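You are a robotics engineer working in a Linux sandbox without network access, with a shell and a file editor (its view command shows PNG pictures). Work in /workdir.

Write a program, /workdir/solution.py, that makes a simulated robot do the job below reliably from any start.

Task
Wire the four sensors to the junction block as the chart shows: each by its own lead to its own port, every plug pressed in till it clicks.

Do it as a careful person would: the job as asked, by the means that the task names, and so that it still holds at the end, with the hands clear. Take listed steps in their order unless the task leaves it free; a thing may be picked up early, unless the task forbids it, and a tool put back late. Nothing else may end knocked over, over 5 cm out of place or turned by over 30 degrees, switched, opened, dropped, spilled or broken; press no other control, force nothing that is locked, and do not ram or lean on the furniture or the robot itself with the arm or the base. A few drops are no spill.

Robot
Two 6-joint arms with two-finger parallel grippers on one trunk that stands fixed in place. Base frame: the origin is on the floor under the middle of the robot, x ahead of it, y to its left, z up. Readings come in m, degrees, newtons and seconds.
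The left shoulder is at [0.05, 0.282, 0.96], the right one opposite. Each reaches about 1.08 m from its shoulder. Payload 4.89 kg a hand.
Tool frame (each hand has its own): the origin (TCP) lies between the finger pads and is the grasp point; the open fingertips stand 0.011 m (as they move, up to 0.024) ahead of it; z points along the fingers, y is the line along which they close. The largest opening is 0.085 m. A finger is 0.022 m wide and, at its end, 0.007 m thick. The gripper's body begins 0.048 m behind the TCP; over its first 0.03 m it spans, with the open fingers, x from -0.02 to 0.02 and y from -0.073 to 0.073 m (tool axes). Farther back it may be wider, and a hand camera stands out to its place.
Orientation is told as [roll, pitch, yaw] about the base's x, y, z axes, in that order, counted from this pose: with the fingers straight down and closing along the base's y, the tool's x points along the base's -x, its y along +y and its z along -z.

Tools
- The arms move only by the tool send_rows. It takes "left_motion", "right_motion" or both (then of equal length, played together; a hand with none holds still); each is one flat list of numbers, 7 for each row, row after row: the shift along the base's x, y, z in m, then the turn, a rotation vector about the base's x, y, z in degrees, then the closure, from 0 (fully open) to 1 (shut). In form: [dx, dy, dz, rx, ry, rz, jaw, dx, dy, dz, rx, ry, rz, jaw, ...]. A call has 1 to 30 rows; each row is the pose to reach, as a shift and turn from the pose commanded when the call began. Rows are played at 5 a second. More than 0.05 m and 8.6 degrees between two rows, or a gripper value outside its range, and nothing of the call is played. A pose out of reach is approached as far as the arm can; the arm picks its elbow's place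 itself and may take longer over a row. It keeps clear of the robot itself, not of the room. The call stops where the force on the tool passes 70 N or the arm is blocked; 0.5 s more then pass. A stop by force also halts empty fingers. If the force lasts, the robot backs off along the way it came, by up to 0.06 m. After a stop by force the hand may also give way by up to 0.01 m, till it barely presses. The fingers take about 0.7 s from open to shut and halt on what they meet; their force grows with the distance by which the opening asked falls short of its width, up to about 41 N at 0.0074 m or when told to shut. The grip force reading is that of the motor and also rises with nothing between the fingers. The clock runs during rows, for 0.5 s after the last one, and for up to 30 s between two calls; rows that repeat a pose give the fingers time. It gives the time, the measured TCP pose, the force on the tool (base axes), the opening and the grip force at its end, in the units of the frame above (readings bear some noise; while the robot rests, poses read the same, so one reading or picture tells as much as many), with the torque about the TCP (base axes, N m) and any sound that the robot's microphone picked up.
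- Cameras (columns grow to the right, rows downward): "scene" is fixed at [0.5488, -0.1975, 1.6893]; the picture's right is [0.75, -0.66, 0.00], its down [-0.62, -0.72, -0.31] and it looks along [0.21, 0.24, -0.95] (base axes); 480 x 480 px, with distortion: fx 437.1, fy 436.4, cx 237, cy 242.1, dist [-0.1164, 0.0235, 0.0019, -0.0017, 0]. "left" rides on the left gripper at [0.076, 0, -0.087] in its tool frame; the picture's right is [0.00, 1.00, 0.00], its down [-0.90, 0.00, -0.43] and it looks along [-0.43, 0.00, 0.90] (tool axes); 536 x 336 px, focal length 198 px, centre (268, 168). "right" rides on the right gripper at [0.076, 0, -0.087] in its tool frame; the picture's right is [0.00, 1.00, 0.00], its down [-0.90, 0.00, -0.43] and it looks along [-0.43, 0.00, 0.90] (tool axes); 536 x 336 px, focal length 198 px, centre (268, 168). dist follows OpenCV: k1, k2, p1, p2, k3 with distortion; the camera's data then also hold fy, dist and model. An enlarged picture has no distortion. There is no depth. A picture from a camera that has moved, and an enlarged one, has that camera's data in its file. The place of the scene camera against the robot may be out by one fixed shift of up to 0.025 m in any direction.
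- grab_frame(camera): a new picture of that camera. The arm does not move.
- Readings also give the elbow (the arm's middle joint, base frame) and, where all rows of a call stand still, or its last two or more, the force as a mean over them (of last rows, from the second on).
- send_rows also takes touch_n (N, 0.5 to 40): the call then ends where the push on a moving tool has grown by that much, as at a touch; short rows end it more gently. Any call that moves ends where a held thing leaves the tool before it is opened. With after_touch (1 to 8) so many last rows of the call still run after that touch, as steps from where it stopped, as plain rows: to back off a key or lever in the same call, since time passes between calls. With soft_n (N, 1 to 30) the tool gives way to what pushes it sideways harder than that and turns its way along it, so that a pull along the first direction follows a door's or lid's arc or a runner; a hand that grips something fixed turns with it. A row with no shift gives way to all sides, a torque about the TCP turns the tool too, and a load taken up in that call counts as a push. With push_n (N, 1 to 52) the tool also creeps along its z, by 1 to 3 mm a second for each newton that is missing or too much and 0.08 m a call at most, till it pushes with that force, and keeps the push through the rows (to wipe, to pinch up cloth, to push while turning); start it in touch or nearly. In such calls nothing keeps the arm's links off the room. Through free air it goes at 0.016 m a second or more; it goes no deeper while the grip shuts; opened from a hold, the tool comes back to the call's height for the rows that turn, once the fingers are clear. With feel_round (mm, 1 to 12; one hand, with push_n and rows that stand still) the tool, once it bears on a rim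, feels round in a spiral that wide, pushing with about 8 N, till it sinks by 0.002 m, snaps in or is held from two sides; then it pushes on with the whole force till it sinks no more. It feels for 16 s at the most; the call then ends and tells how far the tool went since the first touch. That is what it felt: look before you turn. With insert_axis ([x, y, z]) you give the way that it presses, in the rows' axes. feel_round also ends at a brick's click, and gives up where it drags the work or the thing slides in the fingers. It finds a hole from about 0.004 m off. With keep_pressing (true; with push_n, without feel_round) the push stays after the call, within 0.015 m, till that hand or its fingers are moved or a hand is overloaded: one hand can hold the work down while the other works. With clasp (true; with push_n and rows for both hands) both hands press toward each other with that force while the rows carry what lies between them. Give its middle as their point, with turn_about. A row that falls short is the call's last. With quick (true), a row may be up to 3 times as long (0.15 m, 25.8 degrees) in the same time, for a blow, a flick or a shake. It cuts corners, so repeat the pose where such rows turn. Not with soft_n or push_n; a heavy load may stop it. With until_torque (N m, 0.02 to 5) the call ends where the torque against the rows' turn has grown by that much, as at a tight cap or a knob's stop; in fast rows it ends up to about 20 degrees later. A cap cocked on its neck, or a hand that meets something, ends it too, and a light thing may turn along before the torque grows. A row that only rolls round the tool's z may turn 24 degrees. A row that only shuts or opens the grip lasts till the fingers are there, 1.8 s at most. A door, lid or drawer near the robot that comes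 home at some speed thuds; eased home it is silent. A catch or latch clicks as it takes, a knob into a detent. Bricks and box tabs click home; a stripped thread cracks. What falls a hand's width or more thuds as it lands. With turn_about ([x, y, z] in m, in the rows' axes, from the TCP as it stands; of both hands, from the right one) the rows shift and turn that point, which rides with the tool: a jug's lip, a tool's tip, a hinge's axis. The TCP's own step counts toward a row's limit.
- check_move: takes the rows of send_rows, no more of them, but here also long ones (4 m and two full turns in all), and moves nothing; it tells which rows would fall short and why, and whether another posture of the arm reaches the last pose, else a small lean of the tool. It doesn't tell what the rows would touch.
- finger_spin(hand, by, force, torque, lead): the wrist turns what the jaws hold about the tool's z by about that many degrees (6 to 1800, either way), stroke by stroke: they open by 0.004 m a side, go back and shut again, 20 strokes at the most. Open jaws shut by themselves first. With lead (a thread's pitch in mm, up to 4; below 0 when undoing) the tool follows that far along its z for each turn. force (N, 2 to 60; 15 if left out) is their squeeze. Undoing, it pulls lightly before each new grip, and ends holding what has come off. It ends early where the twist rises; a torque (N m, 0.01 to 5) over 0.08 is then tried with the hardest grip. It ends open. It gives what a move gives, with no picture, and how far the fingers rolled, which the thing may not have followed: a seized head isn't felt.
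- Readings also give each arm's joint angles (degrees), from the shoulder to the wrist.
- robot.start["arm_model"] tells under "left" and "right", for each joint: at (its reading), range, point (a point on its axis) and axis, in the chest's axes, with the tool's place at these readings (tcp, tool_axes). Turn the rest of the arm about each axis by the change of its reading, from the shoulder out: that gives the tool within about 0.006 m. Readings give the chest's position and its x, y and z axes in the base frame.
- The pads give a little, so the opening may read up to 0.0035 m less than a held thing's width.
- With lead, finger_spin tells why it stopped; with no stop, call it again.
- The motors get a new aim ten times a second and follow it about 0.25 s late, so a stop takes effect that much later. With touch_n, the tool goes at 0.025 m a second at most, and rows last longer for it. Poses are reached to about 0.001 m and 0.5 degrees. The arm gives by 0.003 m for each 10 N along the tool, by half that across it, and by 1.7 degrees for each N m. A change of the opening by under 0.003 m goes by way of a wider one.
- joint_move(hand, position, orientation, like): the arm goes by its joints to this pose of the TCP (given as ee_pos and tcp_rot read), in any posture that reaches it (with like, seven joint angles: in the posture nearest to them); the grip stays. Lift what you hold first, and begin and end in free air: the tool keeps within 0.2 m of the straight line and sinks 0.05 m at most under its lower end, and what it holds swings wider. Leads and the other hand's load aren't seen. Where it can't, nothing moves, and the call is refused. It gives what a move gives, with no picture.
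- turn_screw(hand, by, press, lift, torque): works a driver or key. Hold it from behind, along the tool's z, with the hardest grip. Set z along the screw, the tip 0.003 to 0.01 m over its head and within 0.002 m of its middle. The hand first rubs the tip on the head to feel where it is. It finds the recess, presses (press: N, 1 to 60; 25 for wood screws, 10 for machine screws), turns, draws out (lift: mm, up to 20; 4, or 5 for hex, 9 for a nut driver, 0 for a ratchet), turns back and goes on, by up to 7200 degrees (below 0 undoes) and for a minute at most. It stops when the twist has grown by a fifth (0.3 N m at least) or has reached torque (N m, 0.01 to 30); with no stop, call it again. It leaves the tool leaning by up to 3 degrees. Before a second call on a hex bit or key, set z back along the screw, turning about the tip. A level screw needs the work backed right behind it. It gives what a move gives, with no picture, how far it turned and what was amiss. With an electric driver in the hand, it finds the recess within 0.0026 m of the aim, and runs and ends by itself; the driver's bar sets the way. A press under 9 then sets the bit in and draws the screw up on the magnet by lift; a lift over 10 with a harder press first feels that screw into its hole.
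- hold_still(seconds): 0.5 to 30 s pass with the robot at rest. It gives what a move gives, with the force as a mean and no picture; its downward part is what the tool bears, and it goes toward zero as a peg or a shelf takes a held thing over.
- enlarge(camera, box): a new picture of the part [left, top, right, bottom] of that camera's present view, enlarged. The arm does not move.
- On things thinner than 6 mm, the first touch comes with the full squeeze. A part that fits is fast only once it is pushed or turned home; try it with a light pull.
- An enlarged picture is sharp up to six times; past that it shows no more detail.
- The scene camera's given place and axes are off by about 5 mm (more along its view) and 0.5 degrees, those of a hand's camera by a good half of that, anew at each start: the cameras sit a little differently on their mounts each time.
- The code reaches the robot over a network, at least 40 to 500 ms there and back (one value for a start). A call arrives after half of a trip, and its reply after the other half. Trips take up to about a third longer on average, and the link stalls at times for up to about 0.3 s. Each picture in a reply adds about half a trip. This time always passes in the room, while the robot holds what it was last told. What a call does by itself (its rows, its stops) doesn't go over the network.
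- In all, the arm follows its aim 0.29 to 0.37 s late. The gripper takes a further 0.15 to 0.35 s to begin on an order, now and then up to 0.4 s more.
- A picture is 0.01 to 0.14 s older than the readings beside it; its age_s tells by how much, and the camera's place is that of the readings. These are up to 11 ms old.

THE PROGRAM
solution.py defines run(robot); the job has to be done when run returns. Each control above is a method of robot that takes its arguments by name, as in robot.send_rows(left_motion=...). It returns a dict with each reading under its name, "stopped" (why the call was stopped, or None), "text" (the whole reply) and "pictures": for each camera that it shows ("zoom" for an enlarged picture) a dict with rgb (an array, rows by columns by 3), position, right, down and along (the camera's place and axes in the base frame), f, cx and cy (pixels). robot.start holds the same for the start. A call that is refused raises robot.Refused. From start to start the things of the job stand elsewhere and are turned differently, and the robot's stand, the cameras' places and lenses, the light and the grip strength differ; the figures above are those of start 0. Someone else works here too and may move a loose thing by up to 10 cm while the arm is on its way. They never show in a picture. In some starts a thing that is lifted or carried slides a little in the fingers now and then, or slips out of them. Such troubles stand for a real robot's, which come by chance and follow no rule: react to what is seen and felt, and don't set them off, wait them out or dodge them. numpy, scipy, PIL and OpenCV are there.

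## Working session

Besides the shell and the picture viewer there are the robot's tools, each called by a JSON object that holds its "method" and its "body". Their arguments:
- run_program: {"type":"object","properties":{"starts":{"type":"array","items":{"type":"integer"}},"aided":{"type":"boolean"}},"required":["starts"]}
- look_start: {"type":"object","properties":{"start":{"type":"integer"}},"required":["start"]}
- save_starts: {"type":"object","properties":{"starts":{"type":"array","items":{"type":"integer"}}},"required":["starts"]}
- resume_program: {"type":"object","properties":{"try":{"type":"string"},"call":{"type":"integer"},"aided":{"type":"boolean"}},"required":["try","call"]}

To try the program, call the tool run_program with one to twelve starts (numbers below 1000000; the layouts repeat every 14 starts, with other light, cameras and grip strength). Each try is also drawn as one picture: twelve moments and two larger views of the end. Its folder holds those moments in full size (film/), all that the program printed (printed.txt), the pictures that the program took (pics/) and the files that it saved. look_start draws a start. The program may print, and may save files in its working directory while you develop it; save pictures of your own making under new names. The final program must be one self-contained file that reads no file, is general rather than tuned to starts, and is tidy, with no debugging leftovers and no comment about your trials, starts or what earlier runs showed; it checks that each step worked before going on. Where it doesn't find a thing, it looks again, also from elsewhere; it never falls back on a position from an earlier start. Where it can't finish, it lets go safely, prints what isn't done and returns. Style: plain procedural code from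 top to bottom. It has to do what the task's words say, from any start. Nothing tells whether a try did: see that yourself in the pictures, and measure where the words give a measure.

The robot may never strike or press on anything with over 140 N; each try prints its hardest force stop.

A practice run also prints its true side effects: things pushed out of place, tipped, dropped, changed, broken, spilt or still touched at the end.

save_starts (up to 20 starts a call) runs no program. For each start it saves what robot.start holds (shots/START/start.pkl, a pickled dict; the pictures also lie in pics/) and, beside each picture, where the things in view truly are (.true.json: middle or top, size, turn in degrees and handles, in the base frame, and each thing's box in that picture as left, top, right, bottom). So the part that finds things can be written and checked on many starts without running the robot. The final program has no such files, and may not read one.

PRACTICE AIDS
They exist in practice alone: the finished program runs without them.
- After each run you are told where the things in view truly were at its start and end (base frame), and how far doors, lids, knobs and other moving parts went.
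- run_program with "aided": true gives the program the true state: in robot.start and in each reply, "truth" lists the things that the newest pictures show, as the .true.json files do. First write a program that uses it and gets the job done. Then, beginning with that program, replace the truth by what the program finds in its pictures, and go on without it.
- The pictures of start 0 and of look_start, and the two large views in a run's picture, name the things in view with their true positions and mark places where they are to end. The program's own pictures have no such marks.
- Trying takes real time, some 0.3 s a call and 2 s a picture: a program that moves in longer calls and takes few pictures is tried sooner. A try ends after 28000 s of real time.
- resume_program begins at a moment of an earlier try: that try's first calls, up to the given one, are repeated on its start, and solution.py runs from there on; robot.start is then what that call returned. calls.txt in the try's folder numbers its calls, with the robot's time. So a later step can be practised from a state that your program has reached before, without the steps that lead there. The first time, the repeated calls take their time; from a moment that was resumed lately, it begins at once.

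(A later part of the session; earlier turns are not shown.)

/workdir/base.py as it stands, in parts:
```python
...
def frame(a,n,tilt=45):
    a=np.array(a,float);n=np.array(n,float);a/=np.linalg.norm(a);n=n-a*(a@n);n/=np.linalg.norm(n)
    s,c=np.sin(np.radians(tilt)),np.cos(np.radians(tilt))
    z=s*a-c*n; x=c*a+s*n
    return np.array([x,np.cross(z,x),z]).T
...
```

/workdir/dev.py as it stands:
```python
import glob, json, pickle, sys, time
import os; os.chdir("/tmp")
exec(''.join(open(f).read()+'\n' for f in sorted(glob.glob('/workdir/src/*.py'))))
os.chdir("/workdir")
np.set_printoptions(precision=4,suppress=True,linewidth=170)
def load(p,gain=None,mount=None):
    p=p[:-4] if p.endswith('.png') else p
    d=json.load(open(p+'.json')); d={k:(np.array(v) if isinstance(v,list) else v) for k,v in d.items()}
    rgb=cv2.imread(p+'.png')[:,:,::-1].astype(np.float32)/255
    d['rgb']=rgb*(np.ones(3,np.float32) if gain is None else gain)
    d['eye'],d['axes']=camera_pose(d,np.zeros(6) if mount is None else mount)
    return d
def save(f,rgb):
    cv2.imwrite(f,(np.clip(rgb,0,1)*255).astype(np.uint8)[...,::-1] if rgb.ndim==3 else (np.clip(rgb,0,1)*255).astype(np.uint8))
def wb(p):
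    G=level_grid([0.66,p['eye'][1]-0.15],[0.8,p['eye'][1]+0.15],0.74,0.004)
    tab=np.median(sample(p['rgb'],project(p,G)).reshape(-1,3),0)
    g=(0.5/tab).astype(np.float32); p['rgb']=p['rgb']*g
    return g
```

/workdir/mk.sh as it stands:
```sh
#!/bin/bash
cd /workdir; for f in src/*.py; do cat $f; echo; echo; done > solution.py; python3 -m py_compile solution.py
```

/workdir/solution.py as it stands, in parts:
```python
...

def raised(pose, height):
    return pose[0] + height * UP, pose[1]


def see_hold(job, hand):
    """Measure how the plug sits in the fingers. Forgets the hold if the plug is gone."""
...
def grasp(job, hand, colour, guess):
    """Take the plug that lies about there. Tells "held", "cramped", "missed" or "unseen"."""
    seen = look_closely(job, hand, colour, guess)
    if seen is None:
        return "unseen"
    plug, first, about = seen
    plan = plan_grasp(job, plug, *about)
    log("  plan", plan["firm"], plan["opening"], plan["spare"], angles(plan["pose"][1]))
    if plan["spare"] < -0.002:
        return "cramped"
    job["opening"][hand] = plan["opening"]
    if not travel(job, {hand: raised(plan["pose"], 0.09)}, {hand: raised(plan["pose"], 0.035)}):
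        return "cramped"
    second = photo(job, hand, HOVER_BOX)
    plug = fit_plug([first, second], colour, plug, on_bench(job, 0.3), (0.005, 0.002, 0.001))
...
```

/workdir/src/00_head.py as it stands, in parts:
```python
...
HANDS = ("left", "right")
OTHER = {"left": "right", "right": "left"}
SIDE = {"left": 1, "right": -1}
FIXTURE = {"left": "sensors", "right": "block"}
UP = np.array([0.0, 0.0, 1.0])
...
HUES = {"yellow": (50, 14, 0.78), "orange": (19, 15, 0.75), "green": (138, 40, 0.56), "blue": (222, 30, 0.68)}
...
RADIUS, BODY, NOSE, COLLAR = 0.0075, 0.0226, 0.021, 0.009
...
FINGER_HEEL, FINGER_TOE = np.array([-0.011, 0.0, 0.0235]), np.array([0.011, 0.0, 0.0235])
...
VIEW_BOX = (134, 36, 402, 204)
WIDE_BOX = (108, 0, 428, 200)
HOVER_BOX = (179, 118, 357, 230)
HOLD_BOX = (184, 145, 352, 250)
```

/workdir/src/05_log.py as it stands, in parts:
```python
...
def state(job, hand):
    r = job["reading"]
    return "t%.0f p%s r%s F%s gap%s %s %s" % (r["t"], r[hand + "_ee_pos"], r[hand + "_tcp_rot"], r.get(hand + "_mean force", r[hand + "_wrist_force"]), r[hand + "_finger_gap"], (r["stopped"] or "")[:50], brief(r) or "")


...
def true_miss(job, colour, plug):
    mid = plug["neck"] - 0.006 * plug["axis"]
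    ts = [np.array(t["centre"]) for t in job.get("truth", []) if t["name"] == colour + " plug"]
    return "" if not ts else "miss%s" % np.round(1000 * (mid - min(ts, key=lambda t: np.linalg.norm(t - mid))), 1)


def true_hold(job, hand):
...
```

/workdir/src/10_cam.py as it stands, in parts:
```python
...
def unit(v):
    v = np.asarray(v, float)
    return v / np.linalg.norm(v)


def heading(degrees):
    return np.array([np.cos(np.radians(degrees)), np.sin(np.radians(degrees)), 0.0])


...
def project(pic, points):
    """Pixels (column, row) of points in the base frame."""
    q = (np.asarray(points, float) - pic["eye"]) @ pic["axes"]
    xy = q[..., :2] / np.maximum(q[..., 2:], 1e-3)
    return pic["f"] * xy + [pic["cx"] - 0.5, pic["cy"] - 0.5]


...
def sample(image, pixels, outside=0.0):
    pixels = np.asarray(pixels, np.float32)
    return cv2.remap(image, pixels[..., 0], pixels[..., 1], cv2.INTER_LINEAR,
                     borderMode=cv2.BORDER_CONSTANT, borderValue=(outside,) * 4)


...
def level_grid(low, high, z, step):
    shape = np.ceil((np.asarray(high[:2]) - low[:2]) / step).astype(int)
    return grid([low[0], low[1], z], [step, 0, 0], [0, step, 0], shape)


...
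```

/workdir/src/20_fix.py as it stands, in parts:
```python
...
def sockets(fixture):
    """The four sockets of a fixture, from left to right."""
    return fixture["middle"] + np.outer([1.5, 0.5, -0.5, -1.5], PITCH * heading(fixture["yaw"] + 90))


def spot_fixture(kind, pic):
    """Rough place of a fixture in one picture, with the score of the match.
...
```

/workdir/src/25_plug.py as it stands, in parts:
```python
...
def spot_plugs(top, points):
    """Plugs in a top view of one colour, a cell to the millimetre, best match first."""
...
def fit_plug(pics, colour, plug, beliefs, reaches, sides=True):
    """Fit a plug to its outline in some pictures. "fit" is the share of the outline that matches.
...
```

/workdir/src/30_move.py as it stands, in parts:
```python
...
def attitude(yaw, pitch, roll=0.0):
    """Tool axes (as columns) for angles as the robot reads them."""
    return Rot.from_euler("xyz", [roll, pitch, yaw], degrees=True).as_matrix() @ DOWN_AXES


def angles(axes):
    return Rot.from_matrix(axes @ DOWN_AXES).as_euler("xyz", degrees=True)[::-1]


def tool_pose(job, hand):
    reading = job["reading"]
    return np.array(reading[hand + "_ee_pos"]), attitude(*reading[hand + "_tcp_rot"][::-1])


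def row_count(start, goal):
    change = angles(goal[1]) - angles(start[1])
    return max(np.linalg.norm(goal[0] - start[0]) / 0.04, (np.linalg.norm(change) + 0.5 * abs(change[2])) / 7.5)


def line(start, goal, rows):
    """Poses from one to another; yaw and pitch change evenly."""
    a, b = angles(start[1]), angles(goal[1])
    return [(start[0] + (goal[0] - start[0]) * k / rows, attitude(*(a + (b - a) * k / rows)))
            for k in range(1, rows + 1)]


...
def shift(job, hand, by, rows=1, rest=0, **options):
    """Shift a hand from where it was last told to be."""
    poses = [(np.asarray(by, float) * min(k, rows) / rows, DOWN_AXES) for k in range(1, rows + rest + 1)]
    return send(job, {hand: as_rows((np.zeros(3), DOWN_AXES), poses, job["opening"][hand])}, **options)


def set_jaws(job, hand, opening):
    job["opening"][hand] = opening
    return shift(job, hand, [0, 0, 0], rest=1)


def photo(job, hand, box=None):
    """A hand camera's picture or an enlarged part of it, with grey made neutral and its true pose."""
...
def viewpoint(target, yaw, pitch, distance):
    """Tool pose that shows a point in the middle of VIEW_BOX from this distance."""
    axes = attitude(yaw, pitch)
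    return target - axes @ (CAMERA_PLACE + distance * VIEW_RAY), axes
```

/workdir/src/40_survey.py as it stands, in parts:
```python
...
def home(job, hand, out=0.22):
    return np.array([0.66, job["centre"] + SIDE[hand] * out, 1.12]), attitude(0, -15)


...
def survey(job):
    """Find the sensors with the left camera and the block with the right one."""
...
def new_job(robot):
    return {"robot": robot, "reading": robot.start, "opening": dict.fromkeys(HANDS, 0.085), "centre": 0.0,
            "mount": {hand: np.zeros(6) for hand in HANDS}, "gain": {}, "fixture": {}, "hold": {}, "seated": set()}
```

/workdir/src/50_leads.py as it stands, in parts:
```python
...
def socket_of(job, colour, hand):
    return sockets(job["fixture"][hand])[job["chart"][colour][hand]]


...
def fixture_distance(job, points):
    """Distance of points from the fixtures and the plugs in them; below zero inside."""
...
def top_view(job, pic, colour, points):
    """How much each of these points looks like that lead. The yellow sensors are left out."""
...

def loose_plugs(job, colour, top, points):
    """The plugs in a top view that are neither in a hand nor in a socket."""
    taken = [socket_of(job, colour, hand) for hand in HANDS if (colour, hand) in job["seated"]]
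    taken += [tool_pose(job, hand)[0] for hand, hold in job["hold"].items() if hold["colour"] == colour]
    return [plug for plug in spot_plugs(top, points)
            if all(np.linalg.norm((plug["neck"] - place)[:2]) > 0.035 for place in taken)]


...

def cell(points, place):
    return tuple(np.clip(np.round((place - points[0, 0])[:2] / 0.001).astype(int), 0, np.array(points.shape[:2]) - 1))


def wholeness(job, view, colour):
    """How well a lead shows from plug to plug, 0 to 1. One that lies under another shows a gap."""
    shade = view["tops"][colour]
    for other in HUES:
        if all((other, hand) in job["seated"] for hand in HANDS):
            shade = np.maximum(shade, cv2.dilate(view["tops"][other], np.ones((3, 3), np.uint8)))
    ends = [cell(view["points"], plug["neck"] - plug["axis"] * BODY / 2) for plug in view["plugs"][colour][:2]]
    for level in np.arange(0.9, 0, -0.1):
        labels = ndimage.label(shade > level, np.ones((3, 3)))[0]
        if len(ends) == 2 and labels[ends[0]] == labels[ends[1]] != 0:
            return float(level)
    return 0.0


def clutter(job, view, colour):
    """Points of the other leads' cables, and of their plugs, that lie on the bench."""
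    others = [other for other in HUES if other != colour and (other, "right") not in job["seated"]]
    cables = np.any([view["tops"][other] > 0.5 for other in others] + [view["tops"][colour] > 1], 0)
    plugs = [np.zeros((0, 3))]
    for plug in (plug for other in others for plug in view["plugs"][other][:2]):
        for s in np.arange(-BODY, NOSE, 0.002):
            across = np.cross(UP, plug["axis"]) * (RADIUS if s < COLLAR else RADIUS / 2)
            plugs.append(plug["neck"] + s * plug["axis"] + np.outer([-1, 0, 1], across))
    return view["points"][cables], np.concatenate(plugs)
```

```bash
cd /workdir && sed -i "s/^HOLD_BOX = .*/HOLD_BOX = (210, 172, 326, 244)/" src/00_head.py && cat >> src/00_head.py <<'E'
YAW_RANGE = {"left": (-175, 135), "right": (-135, 175)}
E
cat > src/60_grasp.py <<'E'
# ---------------------------------------------------------------- taking a plug
# A hold is a plug in the tool's frame, with its "colour" and whether it is "firm" enough to plug in.

def gripper_points(opening):
    """Points on the outside of a gripper, in its tool frame."""
    half = opening / 2
    profile = [(0.011, half + 0.0075, 0.0235), (0.011, half + 0.0135, 0.018), (0.011, half + 0.0135, 0.002),
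               (0.011, half + 0.0135, -0.014), (0.018, half + 0.031, -0.022), (0.018, 0.06, -0.05),
               (0.018, 0.067, -0.075), (0.011, half, 0.0235)]
    points = [(i * x, j * y, z) for x, y, z in profile for i in (-1, 0, 1) for j in (-1, 1)]
    points += [(x, y, z) for x, z in ((0.081, -0.082), (0.098, -0.108), (-0.057, -0.08)) for y in (-0.025, 0, 0.025)]
    return np.array(points)


def grasp_pose(plug, tilt, depth):
    """Tool pose that leans over a plug's cable, with the fingers' heels this far under its axis."""
    axis = plug["axis"]
    up = unit(UP - axis * axis[2])
    sin, cos = np.sin(np.radians(tilt)), np.cos(np.radians(tilt))
    x, z = cos * axis + sin * up, sin * axis - cos * up
    axes = np.array([x, np.cross(z, x), z]).T
    return plug["neck"] - (0.016 if tilt else 0.021) * axis - depth * up - axes @ FINGER_HEEL, axes


def lane(plug, points, start, end):
    """How near to a plug's axis some points come alongside this stretch of it."""
    along = unit(plug["axis"] * [1, 1, 0])
    s, t = ((points - plug["neck"]) @ np.array([along, np.cross(UP, along)]).T).T
    return float(np.min(np.abs(t[(s > start) & (s < end)]), initial=0.05))


def plan_grasp(job, hand, plug, cables, plugs):
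    """The best way to take a plug: leaning and deep, or else upright and over the cables, only to move it."""
    upright = grasp_pose(plug, 0, 0.0024)
    ways = [(True, grasp_pose(plug, tilt, 0.007)) for tilt in (30, 42)]
    ways += [(False, upright), (False, (upright[0], upright[1] * [-1, -1, 1]))]
    options = []
    for rank, (firm, pose) in enumerate(ways):
        yaw, pitch, _ = angles(pose[1])
        room = lane(plug, plugs, -0.025, 0.003) - 0.003
        if firm:
            room = min(room, lane(plug, cables, -0.021, -0.007))
        if not YAW_RANGE[hand][0] < yaw < YAW_RANGE[hand][1] or abs(pitch) > 55:
            room = -1.0
        for opening in (0.03, 0.026, 0.023, 0.02):
            spare = min(room - opening / 2 - 0.0075,
                        fixture_distance(job, pose[0] + gripper_points(opening) @ pose[1].T).min() - 0.001)
            worth = min(spare, opening / 2 - RADIUS, 0.005) + 0.01 * (firm and spare > 0) - 0.0005 * rank
            options.append({"pose": pose, "opening": opening, "firm": firm, "spare": spare, "worth": worth})
    return max(options, key=lambda option: option["worth"])


def on_bench(job, firmness):
    def beliefs(neck, axis):
        return [firmness * (neck[2] - job["bench"] - RADIUS) / 0.003, firmness * axis[2] / 0.08]
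    return beliefs


def lies_flat(job, plug):
    return abs(plug["neck"][2] - job["bench"] - RADIUS) < 0.002 and abs(plug["axis"][2]) < 0.07


def look_closely(job, hand, colour, guess):
    """Look down on the place where a plug should lie. Gives the plug, the picture and what lies about."""
    job["opening"][hand] = 0.06
    travel(job, {hand: viewpoint(guess["neck"], 0, -16, 0.24)})
    pic = photo(job, hand, VIEW_BOX)
    points = level_grid(guess["neck"] - 0.16, guess["neck"] + 0.16, job["bench"] + 0.005, 0.001)
    view = make_view(job, points, {other: top_view(job, pic, other, points) for other in HUES})
    for plug in view["plugs"][colour]:
        plug = fit_plug([pic], colour, plug, on_bench(job, 1), (0.005, 0.002, 0.0015))
        log("  near", plug["neck"], plug["axis"], plug["fit"], true_miss(job, colour, plug))
        if plug["fit"] > 0.6 and abs(plug["neck"][2] - job["bench"]) < 0.09:
            return plug, pic, clutter(job, view, colour)
    return None


def holding(job, hand):
    """Whether the fingers stand as they do on one plug. Forgets the hold if they do not."""
    if not 0.0125 < job["reading"][hand + "_finger_gap"] < 0.0165:
        log("  gap", hand, job["reading"][hand + "_finger_gap"])
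        job["hold"].pop(hand, None)
    return hand in job["hold"]


def grip(job, hand, colour, plug, firm):
    """Shut the fingers on a plug that lies between them, and note how it sits."""
    set_jaws(job, hand, 0.0)
    place, axes = tool_pose(job, hand)
    job["hold"][hand] = {"colour": colour, "firm": firm, "neck": (plug["neck"] - place) @ axes * [1, 0, 1],
                         "axis": unit(plug["axis"] @ axes * [1, 0, 1])}
    log("  told", job["hold"][hand]["neck"] * 1000, state(job, hand))
    return holding(job, hand)


def rise(job, hand, opening=0.024):
    """Open the fingers a little and take them up and away."""
    set_jaws(job, hand, opening)
    job["hold"].pop(hand, None)
    shift(job, hand, 0.09 * UP, rows=5)


def grasp(job, hand, colour, guess):
    """Take the plug that lies about there. Tells "held", "cramped" or "missed"."""
    seen = look_closely(job, hand, colour, guess)
    if seen is None:
        return "missed"
    plug, first, about = seen
    plan = plan_grasp(job, hand, plug, *about)
    log("  plan", plan["firm"], plan["opening"], plan["spare"], angles(plan["pose"][1]))
    job["opening"][hand] = plan["opening"]
    if plan["spare"] < -0.001 or not travel(job, {hand: raised(plan["pose"], 0.1)}, {hand: raised(plan["pose"], 0.04)}):
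        return "cramped"
    second = photo(job, hand, HOVER_BOX)
    plug = fit_plug([first, second], colour, plug, on_bench(job, 0.3), (0.005, 0.002, 0.001))
    log("  both", plug["neck"], plug["axis"], plug["fit"], true_miss(job, colour, plug))
    flat = lies_flat(job, plug)
    if flat:
        plug["axis"] = unit(plug["axis"] * [1, 1, 0])
    pose = plan["pose"]
    plan = plan_grasp(job, hand, plug, *about)
    if plug["fit"] < 0.7 or plan["spare"] < -0.003:
        rise(job, hand, job["opening"][hand])
        return "missed"
    job["opening"][hand] = plan["opening"]
    travel(job, {hand: raised(plan["pose"], 0.04)}, {hand: raised(plan["pose"], 0.022)})
    touched = not travel(job, {hand: raised(plan["pose"], -0.003 * (flat and plan["firm"]))}, pace=0.05, touch_n=3)
    place, axes = tool_pose(job, hand)
    short = place[2] - plan["pose"][0][2]
    log("  down", place - plan["pose"][0], plan["firm"], state(job, hand))
    if touched:
        if flat and plan["firm"] and short < 0.0015:
            plug["neck"][2] = (place + axes @ FINGER_HEEL)[2] + RADIUS
        shift(job, hand, 0.001 * UP)
    if short < (0.0055 if plan["firm"] else 0.002) and grip(job, hand, colour, plug, plan["firm"] and short < 0.003):
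        shift(job, hand, 0.02 * UP - 0.003 * plug["axis"], rows=2, rest=1)
        if holding(job, hand):
            return "held"
    rise(job, hand, plan["opening"])
    return "missed"


# ---------------------------------------------------------------- moving a lead on the bench

def level_pose(job, hand, neck, bearing):
    """Tool pose that has the held plug level, with its neck at this place and its tip to that bearing."""
    hold = job["hold"][hand]
    x, _, z = hold["axis"]
    axes = attitude(bearing - 180 * np.sign(bearing) * (x > 0), np.degrees(np.arctan(z / x)))
    return neck - axes @ hold["neck"], axes


def held_neck(job, hand):
    place, axes = tool_pose(job, hand)
    return place + axes @ job["hold"][hand]["neck"]


def far_end(job, hand):
    """Where the other end of the lead in this hand is, and whether it is held there."""
    colour, other, here = job["hold"][hand]["colour"], OTHER[hand], held_neck(job, hand)
    if other in job["hold"]:
        return held_neck(job, other), True
    if (colour, other) in job["seated"]:
        return socket_of(job, colour, other), True
    ends = [plug["neck"] for plug in job["view"]["plugs"][colour][:2]] + [here - [0, SIDE[hand] * 0.3, 0]]
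    return max(ends, key=lambda end: np.linalg.norm(end - here)), False


def free_spot(job, hand):
    """The nearest place on the bench, on this hand's side of its lead, with room to take the plug anew."""
    view, here = job["view"], held_neck(job, hand)
    taken = ~view["bare"]
    for other in HUES:
        if other != job["hold"][hand]["colour"]:
            taken |= view["tops"][other] > 0.4
    room = ndimage.distance_transform_edt(~taken)[::5, ::5] * 0.001
    points = view["points"][::5, ::5]
    room = np.minimum(room, fixture_distance(job, points) - 0.035)
    end, fixed = far_end(job, hand)
    span = np.linalg.norm(points - end, axis=-1)
    low, high = (0.33, 0.42) if fixed else (0.44, 0.62)
    wrong = np.maximum(low - span, 0) + np.maximum(span - high, 0)
    wrong += np.maximum(0.75 * span - SIDE[hand] * (points[..., 1] - end[1]), 0)
    wrong += np.maximum(points[..., 0] - job["back"] + 0.04, 0) + np.maximum(job["back"] - 0.22 - points[..., 0], 0)
    cost = np.linalg.norm(points - here, axis=-1) + 12 * np.maximum(0.04 - room, 0) + 30 * wrong
    best = np.unravel_index(np.argmin(cost), cost.shape)
    log("  spot", points[best], room[best], span[best], wrong[best])
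    return points[best], np.degrees(np.arctan2(*(points[best] - end)[1::-1]))


def set_down(job, hand):
    """Lay the held plug on a free part of the bench."""
    spot, bearing = free_spot(job, hand)
    pose = level_pose(job, hand, [*(spot + 0.012 * heading(bearing))[:2], job["bench"] + RADIUS], bearing)
    place, axes = tool_pose(job, hand)
    height = max(place[2] - pose[0][2], 0.04)
    travel(job, {hand: raised(pose, height)}, {hand: raised(pose, 0.025)}, pace=0.6)
    if not travel(job, {hand: pose}, pace=0.06, touch_n=3):
        shift(job, hand, 0.001 * UP)
    log("  set down", state(job, hand))
    rise(job, hand, 0.028)


def draw_out(job, hand, out):
    """Take the held plug low over the bench to this hand's side, so that the far end is drawn into the open."""
    neck = np.array([job["back"] - 0.17, job["centre"] + SIDE[hand] * out, job["bench"] + 0.045])
    pose = level_pose(job, hand, neck, SIDE[hand] * 105)
    height = max(tool_pose(job, hand)[0][2] - pose[0][2], 0)
    travel(job, {hand: raised(pose, height)}, {hand: pose}, pace=0.4)
    log("  drawn", state(job, hand))
E
cat > src/70_insert.py <<'E'
# ---------------------------------------------------------------- plugging in

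def upright_pose(job, hand, hold, neck):
    """Tool pose that has a held plug pointing straight down with its neck at this place."""
    axes = attitude(job["fixture"][hand]["yaw"], np.degrees(np.arctan2(hold["axis"][2], hold["axis"][0])) - 90)
    return neck - axes @ hold["neck"], axes


def see_hold(job, hand):
    """Look whether the plug has slid in the fingers, and note how it now sits."""
    hold, (place, axes) = job["hold"][hand], tool_pose(job, hand)
    pic = photo(job, hand, HOLD_BOX)
    across = np.array([hold["axis"][2], 0, -hold["axis"][0]])

    def fit(play):
        def beliefs(neck, axis):
            slide, axis = (neck - place) @ axes - hold["neck"], axis @ axes
            return [slide @ hold["axis"] / 0.01, slide[1] / 0.0002, axis[1] / 0.02,
                    slide @ across / (0.01 * play), axis @ across / (0.3 * play)]

        start = {"neck": place + axes @ hold["neck"], "axis": axes @ hold["axis"]}
        plug = fit_plug([pic], hold["colour"], start, beliefs, (0.007, 0.003, 0.0015, 0.001), sides=False)
        return dict(hold, neck=(plug["neck"] - place) @ axes * [1, 0, 1], axis=unit(plug["axis"] @ axes * [1, 0, 1]),
                    fit=plug["fit"])

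    straight, turned = fit(0.001), fit(1.0)
    for h in (straight, turned):
        log("  see", round((h["neck"] - hold["neck"]) @ hold["axis"] * 1000, 1), round((h["neck"] - hold["neck"]) @ across * 1000, 1), round(np.degrees(h["axis"] @ across), 1), h["fit"])
    log("  hold", hand, true_hold(job, hand))
    job["hold"][hand] = straight if straight["fit"] > 0.7 * turned["fit"] else turned


def usable(hold):
    """Whether a plug held like this can be pressed home without the hand touching anything."""
    tilt = np.degrees(np.arctan2(hold["axis"][2], hold["axis"][0]))
    return hold["firm"] and 20 < tilt < 55 and (FINGER_TOE - hold["neck"]) @ hold["axis"] < COLLAR - 0.0015


def carry(job, colour):
    """Lift the lead by its held plugs and bring them, pointing down, before their sockets."""
    necks = {hand: socket_of(job, colour, hand) + [-0.09, 0, 0.08] for hand in HANDS}
    if len(job["hold"]) == 2:
        necks["right"][1] = necks["left"][1] - np.clip(necks["left"][1] - necks["right"][1], 0.28, 0.35)
    goals = {hand: upright_pose(job, hand, hold, necks[hand]) for hand, hold in job["hold"].items()}
    lifted = {}
    for hand, goal in goals.items():
        place, axes = tool_pose(job, hand)
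        place += 0.025 * unit(far_end(job, hand)[0] - place)
        lifted[hand] = np.array([*place[:2], job["bench"] + 0.15]), line((place, axes), goal, 6)[0][1]
    return travel(job, lifted, goals, pace=0.8)


def press_home(job, hand, socket):
    """Lower the held plug into the socket under it and press it in. Tells whether it clicked home."""
    def height():
        return (held_neck(job, hand) - socket)[2]

    heard = shift(job, hand, (0.011 - height()) * UP, rows=10, touch_n=7)["text"]
    log("  touch", held_neck(job, hand) - socket, state(job, hand))
    if height() > NOSE - 0.0035:
        heard += shift(job, hand, [0, 0, 0], rest=3, push_n=12, feel_round=6, insert_axis=[0, 0, -1])["text"]
        log("  feel", held_neck(job, hand) - socket, state(job, hand))
    if height() < NOSE - 0.0035:
        heard += shift(job, hand, -0.022 * UP, rows=14, touch_n=16)["text"]
        log("  press", held_neck(job, hand) - socket, state(job, hand))
    return "snap" in heard and "pop" not in heard.split("snap")[-1] and height() < COLLAR + 0.003


def back_off(job, hand):
    """Let go of a plug in its socket and leave the fixture the way the hand came."""
    set_jaws(job, hand, 0.028)
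    job["hold"].pop(hand, None)
    place, axes = tool_pose(job, hand)
    back = place - 0.07 * heading(job["fixture"][hand]["yaw"]) + 0.015 * UP
    travel(job, {hand: (back, axes)}, {hand: (back + [-0.06, SIDE[hand] * 0.03, 0.06], axes)}, pace=0.7)
    travel(job, {hand: home(job, hand, 0.36 if OTHER[hand] in job["hold"] else 0.22)})


def plug_in(job, hand, colour):
    """Plug in the held end of a lead. If that fails, the hold is marked for taking anew."""
    socket, back = socket_of(job, colour, hand), heading(job["fixture"][hand]["yaw"])

    def over(offset, height):
        return {hand: upright_pose(job, hand, job["hold"][hand], socket + offset * back + (NOSE + height) * UP)}

    travel(job, over(-0.05, 0.035), over(0, 0.018), pace=0.7)
    for offset in (0, 0.004, -0.004):
        if not holding(job, hand):
            break
        see_hold(job, hand)
        if not usable(job["hold"][hand]):
            break
        travel(job, over(offset, 0.018), over(offset, 0.009))
        travel(job, over(offset, 0.004), touch_n=7)
        if holding(job, hand) and press_home(job, hand, socket):
            job["seated"].add((colour, hand))
            back_off(job, hand)
            return True
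        shift(job, hand, 0.03 * UP, rows=6, rest=1)
    place, axes = tool_pose(job, hand)
    travel(job, {hand: (place + 0.02 * UP, axes)}, {hand: (place + 0.04 * UP - 0.11 * back, axes)}, pace=0.7)
    if holding(job, hand):
        job["hold"][hand]["firm"] = False
    return False


def take_seated(job, hand, colour):
    """Grip the plug that should stand in a socket. Tells whether it is there."""
    socket, back = socket_of(job, colour, hand), heading(job["fixture"][hand]["yaw"])
    plug = {"neck": socket + COLLAR * UP, "axis": -UP}
    pose = upright_pose(job, hand, NEAT_HOLD, plug["neck"])
    job["opening"][hand] = 0.034
    job["seated"].discard((colour, hand))
    travel(job, {hand: (pose[0] - 0.12 * back + 0.06 * UP, pose[1])}, {hand: (pose[0] - 0.035 * back, pose[1])})
    if travel(job, {hand: pose}, pace=0.1, touch_n=5) and grip(job, hand, colour, plug, True):
        return True
    back_off(job, hand)
    return False


def unplug(job, hand, colour):
    if take_seated(job, hand, colour):
        place, axes = tool_pose(job, hand)
        travel(job, {hand: (place + 0.035 * UP, axes)}, {hand: (place + [-0.11, 0, 0.07], axes)}, pace=0.4)


def stands_home(job, hand, colour, pic):
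    """Whether a picture shows that lead's plug fully down in its socket."""
    neck = socket_of(job, colour, hand) + COLLAR * UP

    def beliefs(place, axis):
        return [*(place - neck) / [0.00005, 0.0005, 0.01], *axis[:2] / 0.002]

    plug = fit_plug([pic], colour, {"neck": neck, "axis": -UP}, beliefs, (0.005, 0.002, 0.001))
    log("  stands", colour, hand, plug["neck"] - neck, plug["fit"])
    return plug["fit"] > 0.5 and np.linalg.norm(plug["neck"] - neck) < 0.0025


def inspect(job):
    """Look at all plugs that are in; press on those that do not show as home, and note those that are out."""
    for hand in HANDS:
        doubtful = [colour for colour in HUES if (colour, hand) in job["seated"]]
        for yaw, pitch in ((0, -55), (SIDE[hand] * -20, -45)):
            if doubtful:
                travel(job, {OTHER[hand]: home(job, OTHER[hand], 0.4)})
                travel(job, {hand: viewpoint(job["fixture"][hand]["middle"] + 0.02 * UP, yaw, pitch, 0.26)})
                pic = photo(job, hand, ROW_BOX)
                doubtful = [colour for colour in doubtful if not stands_home(job, hand, colour, pic)]
        for colour in doubtful:
            if take_seated(job, hand, colour):
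                shift(job, hand, 0.025 * UP, rows=8, rest=1)
                plug_in(job, hand, colour)
                if hand in job["hold"]:
                    set_down(job, hand)
        travel(job, {hand: home(job, hand, 0.4)})
E
cat >> src/00_head.py <<'E'
ROW_BOX = (168, 58, 368, 183)
NEAT_HOLD = {"neck": np.array([0.0068, 0.0, 0.0247]), "axis": np.array([0.866, 0.0, 0.5])}
E
python3 - <<'E'
s=open('src/50_leads.py').read()
a=s.index('def loose_plugs'); b=s.index('def cell(')
s=s[:a]+'''def make_view(job, points, tops):
    """Top views by colour, with the plugs in them that are neither in a hand nor in a socket."""
    plugs = {}
    for colour, top in tops.items():
        taken = [socket_of(job, colour, hand) for hand in HANDS if (colour, hand) in job["seated"]]
        taken += [tool_pose(job, hand)[0] for hand, hold in job["hold"].items() if hold["colour"] == colour]
        plugs[colour] = [plug for plug in (spot_plugs(top, points) if len(taken) < 2 else [])
                         if all(np.linalg.norm((plug["neck"] - place)[:2]) > 0.06 for place in taken)][:2 - len(taken)]
    return {"points": points, "tops": tops, "plugs": plugs}


def look_over(job, out=0.22):
    """Look over the bench with the cameras of the free hands."""
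    hands = [hand for hand in HANDS if hand not in job["hold"]]
    job["opening"].update(dict.fromkeys(hands, 0.06))
    travel(job, {hand: home(job, hand, out) for hand in hands})
    points = level_grid([job["back"] - 0.38, job["centre"] - 0.66], [job["back"] + 0.1, job["centre"] + 0.66],
                        job["bench"] + 0.005, 0.001)
    tops = {colour: np.zeros(points.shape[:2], np.float32) for colour in HUES}
    bare = np.zeros(points.shape[:2], bool)
    for hand in hands:
        pic = photo(job, hand, WIDE_BOX)
        share = (SIDE[hand] * (points[..., 1] - job["centre"]) > -0.004) | (len(hands) == 1)
        for colour in HUES:
            tops[colour] = np.maximum(tops[colour], top_view(job, pic, colour, points) * share)
        hsv = cv2.cvtColor(cv2.blur(sample(pic["rgb"], project(pic, points)), (5, 5)), cv2.COLOR_RGB2HSV)
        bare |= share & (hsv[..., 1] < 0.15) & (hsv[..., 2] > 0.2)
    bare = cv2.morphologyEx(bare.astype(np.uint8), cv2.MORPH_CLOSE, np.ones((35, 35), np.uint8)) > 0
    job["view"] = dict(make_view(job, points, tops), bare=bare)
    return job["view"]


'''+s[b:]
s=s.replace('view["plugs"][colour][:2]','view["plugs"][colour]').replace('view["plugs"][other][:2]','view["plugs"][other]')
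open('src/50_leads.py','w').write(s)
s=open('src/30_move.py').read()
s=s.replace('def row_count','''def raised(pose, height):
    return pose[0] + height * UP, pose[1]


def row_count''')
open('src/30_move.py','w').write(s)
s=open('src/60_grasp.py').read()
s=s.replace('''    pose = plan["pose"]
    plan = plan''','''    plan = plan''').replace('job["view"]["plugs"][colour][:2]','job["view"]["plugs"][colour]')
open('src/60_grasp.py','w').write(s)
E
cat > src/90_run.py <<'E'
# ---------------------------------------------------------------- the job

def open_ends(job, colour):
    return [hand for hand in HANDS if (colour, hand) not in job["seated"]]


def share_out(job, colour):
    """Which hand is to take which loose plug of a lead, and how well it can: {hand: (plug, plan)}."""
    hands = [hand for hand in open_ends(job, colour) if hand not in job["hold"]]
    plugs = sorted(job["view"]["plugs"][colour], key=lambda plug: -plug["neck"][1])
    if len(hands) == 2 and len(plugs) == 1:
        hands = ["left" if plugs[0]["neck"][1] > job["centre"] else "right"]
    about = clutter(job, job["view"], colour)
    return {hand: (plug, plan_grasp(job, hand, plug, *about)) for hand, plug in zip(hands, plugs)}


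def next_lead(job, colours):
    """The lead that lies on top and is easiest to take."""
    def merit(colour):
        plans = [plan for _, plan in share_out(job, colour).values()]
        whole = wholeness(job, job["view"], colour)
        log(colour, whole, [(round(p["score"], 2), p["neck"][:2]) for p in job["view"]["plugs"][colour]], [(p["firm"], round(p["spare"], 4)) for p in plans])
        return min(whole, 0.5) + 5 * sum(max(plan["worth"], -0.01) for plan in plans)

    return max(colours, key=merit)


def free_end(job, hand, colour, times):
    """Get a plug that this hand cannot find or take out into the open, by the lead's other end."""
    other = OTHER[hand]
    travel(job, {hand: home(job, hand, 0.3)})
    if (colour, other) in job["seated"]:
        unplug(job, other, colour)
    if other in job["hold"]:
        reach = SIDE[other] * (held_neck(job, other)[1] - job["centre"])
        draw_out(job, other, min(max(reach + 0.07, 0.3 + 0.07 * times), 0.58))


def wire(job, colour):
    """Plug in both ends of a lead, a step at a time, looking again after each mishap."""
    failures, fresh = dict.fromkeys(HANDS, 0), True
    for _ in range(30):
        ends = open_ends(job, colour)
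        if not ends or max(failures.values()) > 7:
            break
        held = [hand for hand in ends if hand in job["hold"] and holding(job, hand)]
        unfit = [hand for hand in held if not usable(job["hold"][hand])]
        if held == ends and not unfit:
            carry(job, colour)
            for hand in ends:
                if not (all(holding(job, end) for end in open_ends(job, colour)) and plug_in(job, hand, colour)):
                    break
            if len(job["hold"]) == 1 and len(open_ends(job, colour)) == 2:
                draw_out(job, next(iter(job["hold"])), 0.3)
            fresh = False
            continue
        if unfit and not (len(held) < len(ends) and failures[OTHER[unfit[0]]] % 2):
            set_down(job, unfit[0])
            fresh = False
            continue
        if not fresh:
            look_over(job, out=(0.22, 0.1, 0.34)[sum(failures.values()) % 3])
        choices = share_out(job, colour)
        wanted = [hand for hand in ends if hand not in held]
        hand = min(wanted, key=lambda hand: (failures[hand], hand not in choices or choices[hand][1]["spare"] < 0,
                                             hand in choices and choices[hand][1]["firm"]))
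        outcome = grasp(job, hand, colour, choices[hand][0]) if hand in choices else "missed"
        log(" ", hand, outcome)
        fresh = outcome == "held"
        if not fresh:
            failures[hand] += 1
            if outcome == "cramped" or failures[hand] % 3 == 0:
                free_end(job, hand, colour, failures[hand])
    for hand in list(job["hold"]):
        if holding(job, hand):
            set_down(job, hand)


def run(robot):
    job = new_job(robot)
    if not survey(job):
        print("Not done: the sensors or the junction block were not found.")
        return
    job["chart"] = {"yellow": {"left": 0, "right": 2}, "blue": {"left": 1, "right": 0},
                    "orange": {"left": 2, "right": 3}, "green": {"left": 3, "right": 1}}
    dump(job)
    for _ in range(3):
        colours = [colour for colour in HUES if open_ends(job, colour)]
        if not colours:
            break
        while colours:
            look_over(job)
            colour = next_lead(job, colours)
            colours.remove(colour)
            log("=====", colour)
            wire(job, colour)
        inspect(job)
    travel(job, {hand: home(job, hand, 0.4) for hand in HANDS})
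    for colour in HUES:
        for hand in open_ends(job, colour):
            print(f"Not done: the {colour} lead is not plugged into the {FIXTURE[hand]}.")
E
python3 - <<'E'
s=open('/workdir/src/05_log.py').read()
s=s.replace('#DEBUG>','''

def dump(job):
    import pickle
    pickle.dump({k: v for k, v in job.items() if k not in ("robot", "reading")}, open("job.pkl", "wb"))
#DEBUG>''')
open('/workdir/src/05_log.py','w').write(s)
E
./mk.sh; cat > t9.py <<'E'
exec(open('dev.py').read())
log=lambda *a: print('  ',*[round(x,3) if isinstance(x,float) else x for x in a])
class Fake:
    def __init__(s,ps): s.ps=ps
for s in range(12):
    ps=dict(zip(HANDS,[load(f'runs/008_start{s}/pics/00{k}_zoom') for k in (2,3)]))
    for p in ps.values(): wb(p)
    job={'reading':None,'opening':{},'hold':{},'seated':set(),'fixture':{h:spot_fixture(FIXTURE[h],ps[h])[1] for h in HANDS},'chart':{}}
    for f in job['fixture'].values(): f['middle'][2]=0.788
    m=np.mean([f['middle'] for f in job['fixture'].values()],0); job['centre'],job['back'],job['bench']=m[1],m[0],0.74
    travel=lambda *a,**k:True; photo=lambda job,h,box:ps[h]
    t=time.time(); v=look_over(job); out=[]
    for c in HUES:
        out.append('%s %.1f %s %s'%(c[0],wholeness(job,v,c),[round(p['score'],2) for p in v['plugs'][c]],' '.join('%s%.0f'%('F' if p['firm'] else 'm',p['spare']*1000) for _,p in share_out(job,c).values())))
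    print(s,' | '.join(out),round(time.time()-t,1))
save('v/m.png',v['bare'][::2,::2].astype(float))
E
OMP_NUM_THREADS=1 python3 t9.py
```

```text
0 y 0.7 [0.99, 0.99] F1 F-11 | o 0.0 [1.0, 0.99] F24 m24 | g 0.7 [0.98, 0.98] F1 F2 | b 0.8 [1.0, 1.0] F24 F24 6.8
1 y 0.9 [1.0, 0.99] F24 F0 | o 0.9 [0.99, 0.99] F24 F9 | g 0.9 [0.99, 0.99] m24 F20 | b 0.9 [1.0, 0.99] F3 F24 6.0
2 y 0.7 [0.99, 0.99] F10 F13 | o 0.8 [0.99, 0.98] F24 m-1 | g 0.8 [1.0, 0.98] F24 F9 | b 0.9 [0.99, 0.98] F24 F24 6.8
3 y 0.6 [0.98, 0.98] F24 F17 | o 0.0 [0.99, 0.99] F9 F9 | g 0.8 [0.99, 0.99] F24 F20 | b 0.9 [1.0, 0.99] F24 F24 5.3
4 y 0.6 [1.0, 1.0] F5 F3 | o 0.9 [1.0, 0.99] F4 F5 | g 0.0 [1.0, 0.99] m24 F17 | b 0.0 [1.0, 0.99] F24 F24 7.3
5 y 0.0 [0.99, 0.98] F24 F24 | o 0.0 [0.99, 0.99] F24 F3 | g 0.0 [0.99, 0.99] m24 F24 | b 0.0 [1.0, 0.99] F2 F24 6.9
6 y 0.7 [1.0, 0.98] m4 F8 | o 0.0 [1.0, 0.96] F24 F6 | g 0.7 [0.99, 0.97] m4 F8 | b 0.9 [0.99, 0.99] F24 F24 6.0
7 y 0.7 [0.99, 0.98] F24 F6 | o 0.6 [0.99, 0.99] F24 m-1 | g 0.0 [0.99, 0.99] F6 m24 | b 0.9 [0.99, 0.99] F24 F24 7.4
8 y 0.0 [1.0, 0.97] F24 m6 | o 0.0 [0.99, 0.99] m23 F12 | g 0.0 [0.99, 0.98] F24 F9 | b 0.9 [1.0, 0.99] F24 F24 9.2
9 y 0.6 [0.98, 0.98] F22 F18 | o 0.0 [1.0, 1.0] F9 F3 | g 0.9 [0.99, 0.99] F24 F24 | b 0.0 [1.0, 0.97] F24 F24 7.6
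10 y 0.0 [0.98, 0.97] F24 F6 | o 0.8 [0.99, 0.99] m16 F10 | g 0.0 [0.99, 0.99] F24 F3 | b 0.4 [0.99, 0.98] m24 F24 7.4
11 y 0.9 [1.0, 0.99] m24 F5 | o 0.0 [1.0, 1.0] F1 F4 | g 0.9 [1.0, 1.0] F24 F24 | b 0.0 [1.0, 1.0] F24 F20 6.9
```

```bash
cd /workdir && python3 - <<'E'
s=open('src/50_leads.py').read()
s=s.replace('''    shade = view["tops"][colour]
    for other''','''    seam = np.abs(view["points"][..., 1] - job["centre"]) < 0.002
    shade = np.maximum(view["tops"][colour], seam)
    for other''')
s=s.replace('np.arange(0.9, 0, -0.1)','(0.5, 0.35, 0.2, 0.1)')
open('src/50_leads.py','w').write(s)
E
OMP_NUM_THREADS=1 python3 -m cProfile -s tottime t9.py | head -26 | cut -c1-150
```

```text
0 y 0.5 [0.99, 0.99] F1 F-11 | o 0.0 [1.0, 0.99] F24 m24 | g 0.5 [0.98, 0.98] F1 F2 | b 0.5 [1.0, 1.0] F24 F24 4.5
1 y 0.5 [1.0, 0.99] F24 F0 | o 0.5 [0.99, 0.99] F24 F9 | g 0.5 [0.99, 0.99] m24 F20 | b 0.5 [1.0, 0.99] F3 F24 3.9
2 y 0.5 [0.99, 0.99] F10 F13 | o 0.5 [0.99, 0.98] F24 m-1 | g 0.5 [1.0, 0.98] F24 F9 | b 0.5 [0.99, 0.98] F24 F24 5.1
3 y 0.5 [0.98, 0.98] F24 F17 | o 0.0 [0.99, 0.99] F9 F9 | g 0.5 [0.99, 0.99] F24 F20 | b 0.5 [1.0, 0.99] F24 F24 6.2
4 y 0.5 [1.0, 1.0] F5 F3 | o 0.5 [1.0, 0.99] F4 F5 | g 0.0 [1.0, 0.99] m24 F17 | b 0.0 [1.0, 0.99] F24 F24 7.8
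5 y 0.0 [0.99, 0.98] F24 F24 | o 0.0 [0.99, 0.99] F24 F3 | g 0.0 [0.99, 0.99] m24 F24 | b 0.0 [1.0, 0.99] F2 F24 8.7
6 y 0.5 [1.0, 0.98] m4 F8 | o 0.0 [1.0, 0.96] F24 F6 | g 0.5 [0.99, 0.97] m4 F8 | b 0.5 [0.99, 0.99] F24 F24 7.2
7 y 0.5 [0.99, 0.98] F24 F6 | o 0.5 [0.99, 0.99] F24 m-1 | g 0.0 [0.99, 0.99] F6 m24 | b 0.5 [0.99, 0.99] F24 F24 7.5
8 y 0.0 [1.0, 0.97] F24 m6 | o 0.0 [0.99, 0.99] m23 F12 | g 0.0 [0.99, 0.98] F24 F9 | b 0.5 [1.0, 0.99] F24 F24 9.5
9 y 0.5 [0.98, 0.98] F22 F18 | o 0.0 [1.0, 1.0] F9 F3 | g 0.5 [0.99, 0.99] F24 F24 | b 0.0 [1.0, 0.97] F24 F24 7.9
10 y 0.0 [0.98, 0.97] F24 F6 | o 0.5 [0.99, 0.99] m16 F10 | g 0.0 [0.99, 0.99] F24 F3 | b 0.3 [0.99, 0.98] m24 F24 7.5
11 y 0.5 [1.0, 0.99] m24 F5 | o 0.0 [1.0, 1.0] F1 F4 | g 0.5 [1.0, 1.0] F24 F24 | b 0.0 [1.0, 1.0] F24 F20 8.8
         2352752 function calls (2335065 primitive calls) in 115.776 seconds

   Ordered by: internal time

   ncalls  tottime  percall  cumtime  percall filename:lineno(function)
    13200   58.861    0.004   58.861    0.004 {matchTemplate}
      264   24.393    0.092   24.393    0.092 {filter2D}
      384   10.186    0.027   10.187    0.027 <string>:102(project)
      252    3.590    0.014    4.031    0.016 <string>:121(grid)
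    26784    3.096    0.000    3.368    0.000 numeric.py:1219(roll)
     9648    2.328    0.000    6.290    0.001 {built-in method builtins.sum}
    19896    1.372    0.000    2.516    0.000 <string>:141(peak)
      360    1.355    0.004    1.355    0.004 {remap}
       24    0.783    0.033   30.146    1.256 <string>:169(spot_fixture)
```

```bash
cd /workdir && python3 - <<'E'
s=open('t9.py').read()
s=s.replace('for s in range(12):','ims=[]\nfor s in (5,8,9,10):').replace("save('v/m.png',v['bare'][::2,::2].astype(float))","""    C={'yellow':(1,1,0),'orange':(1,.4,0),'green':(0,1,0),'blue':(.3,.5,1)}
    ims.append(sum(v['tops'][c][...,None]**.7*np.array(C[c]) for c in C)[90:350,280:1080][::-1,::-1])
save('v/m.png',np.vstack([np.hstack(ims[:2]),np.hstack(ims[2:])]))""")
open('t10.py','w').write(s)
E
OMP_NUM_THREADS=1 python3 t10.py >/dev/null
```

```text
(no output)
```

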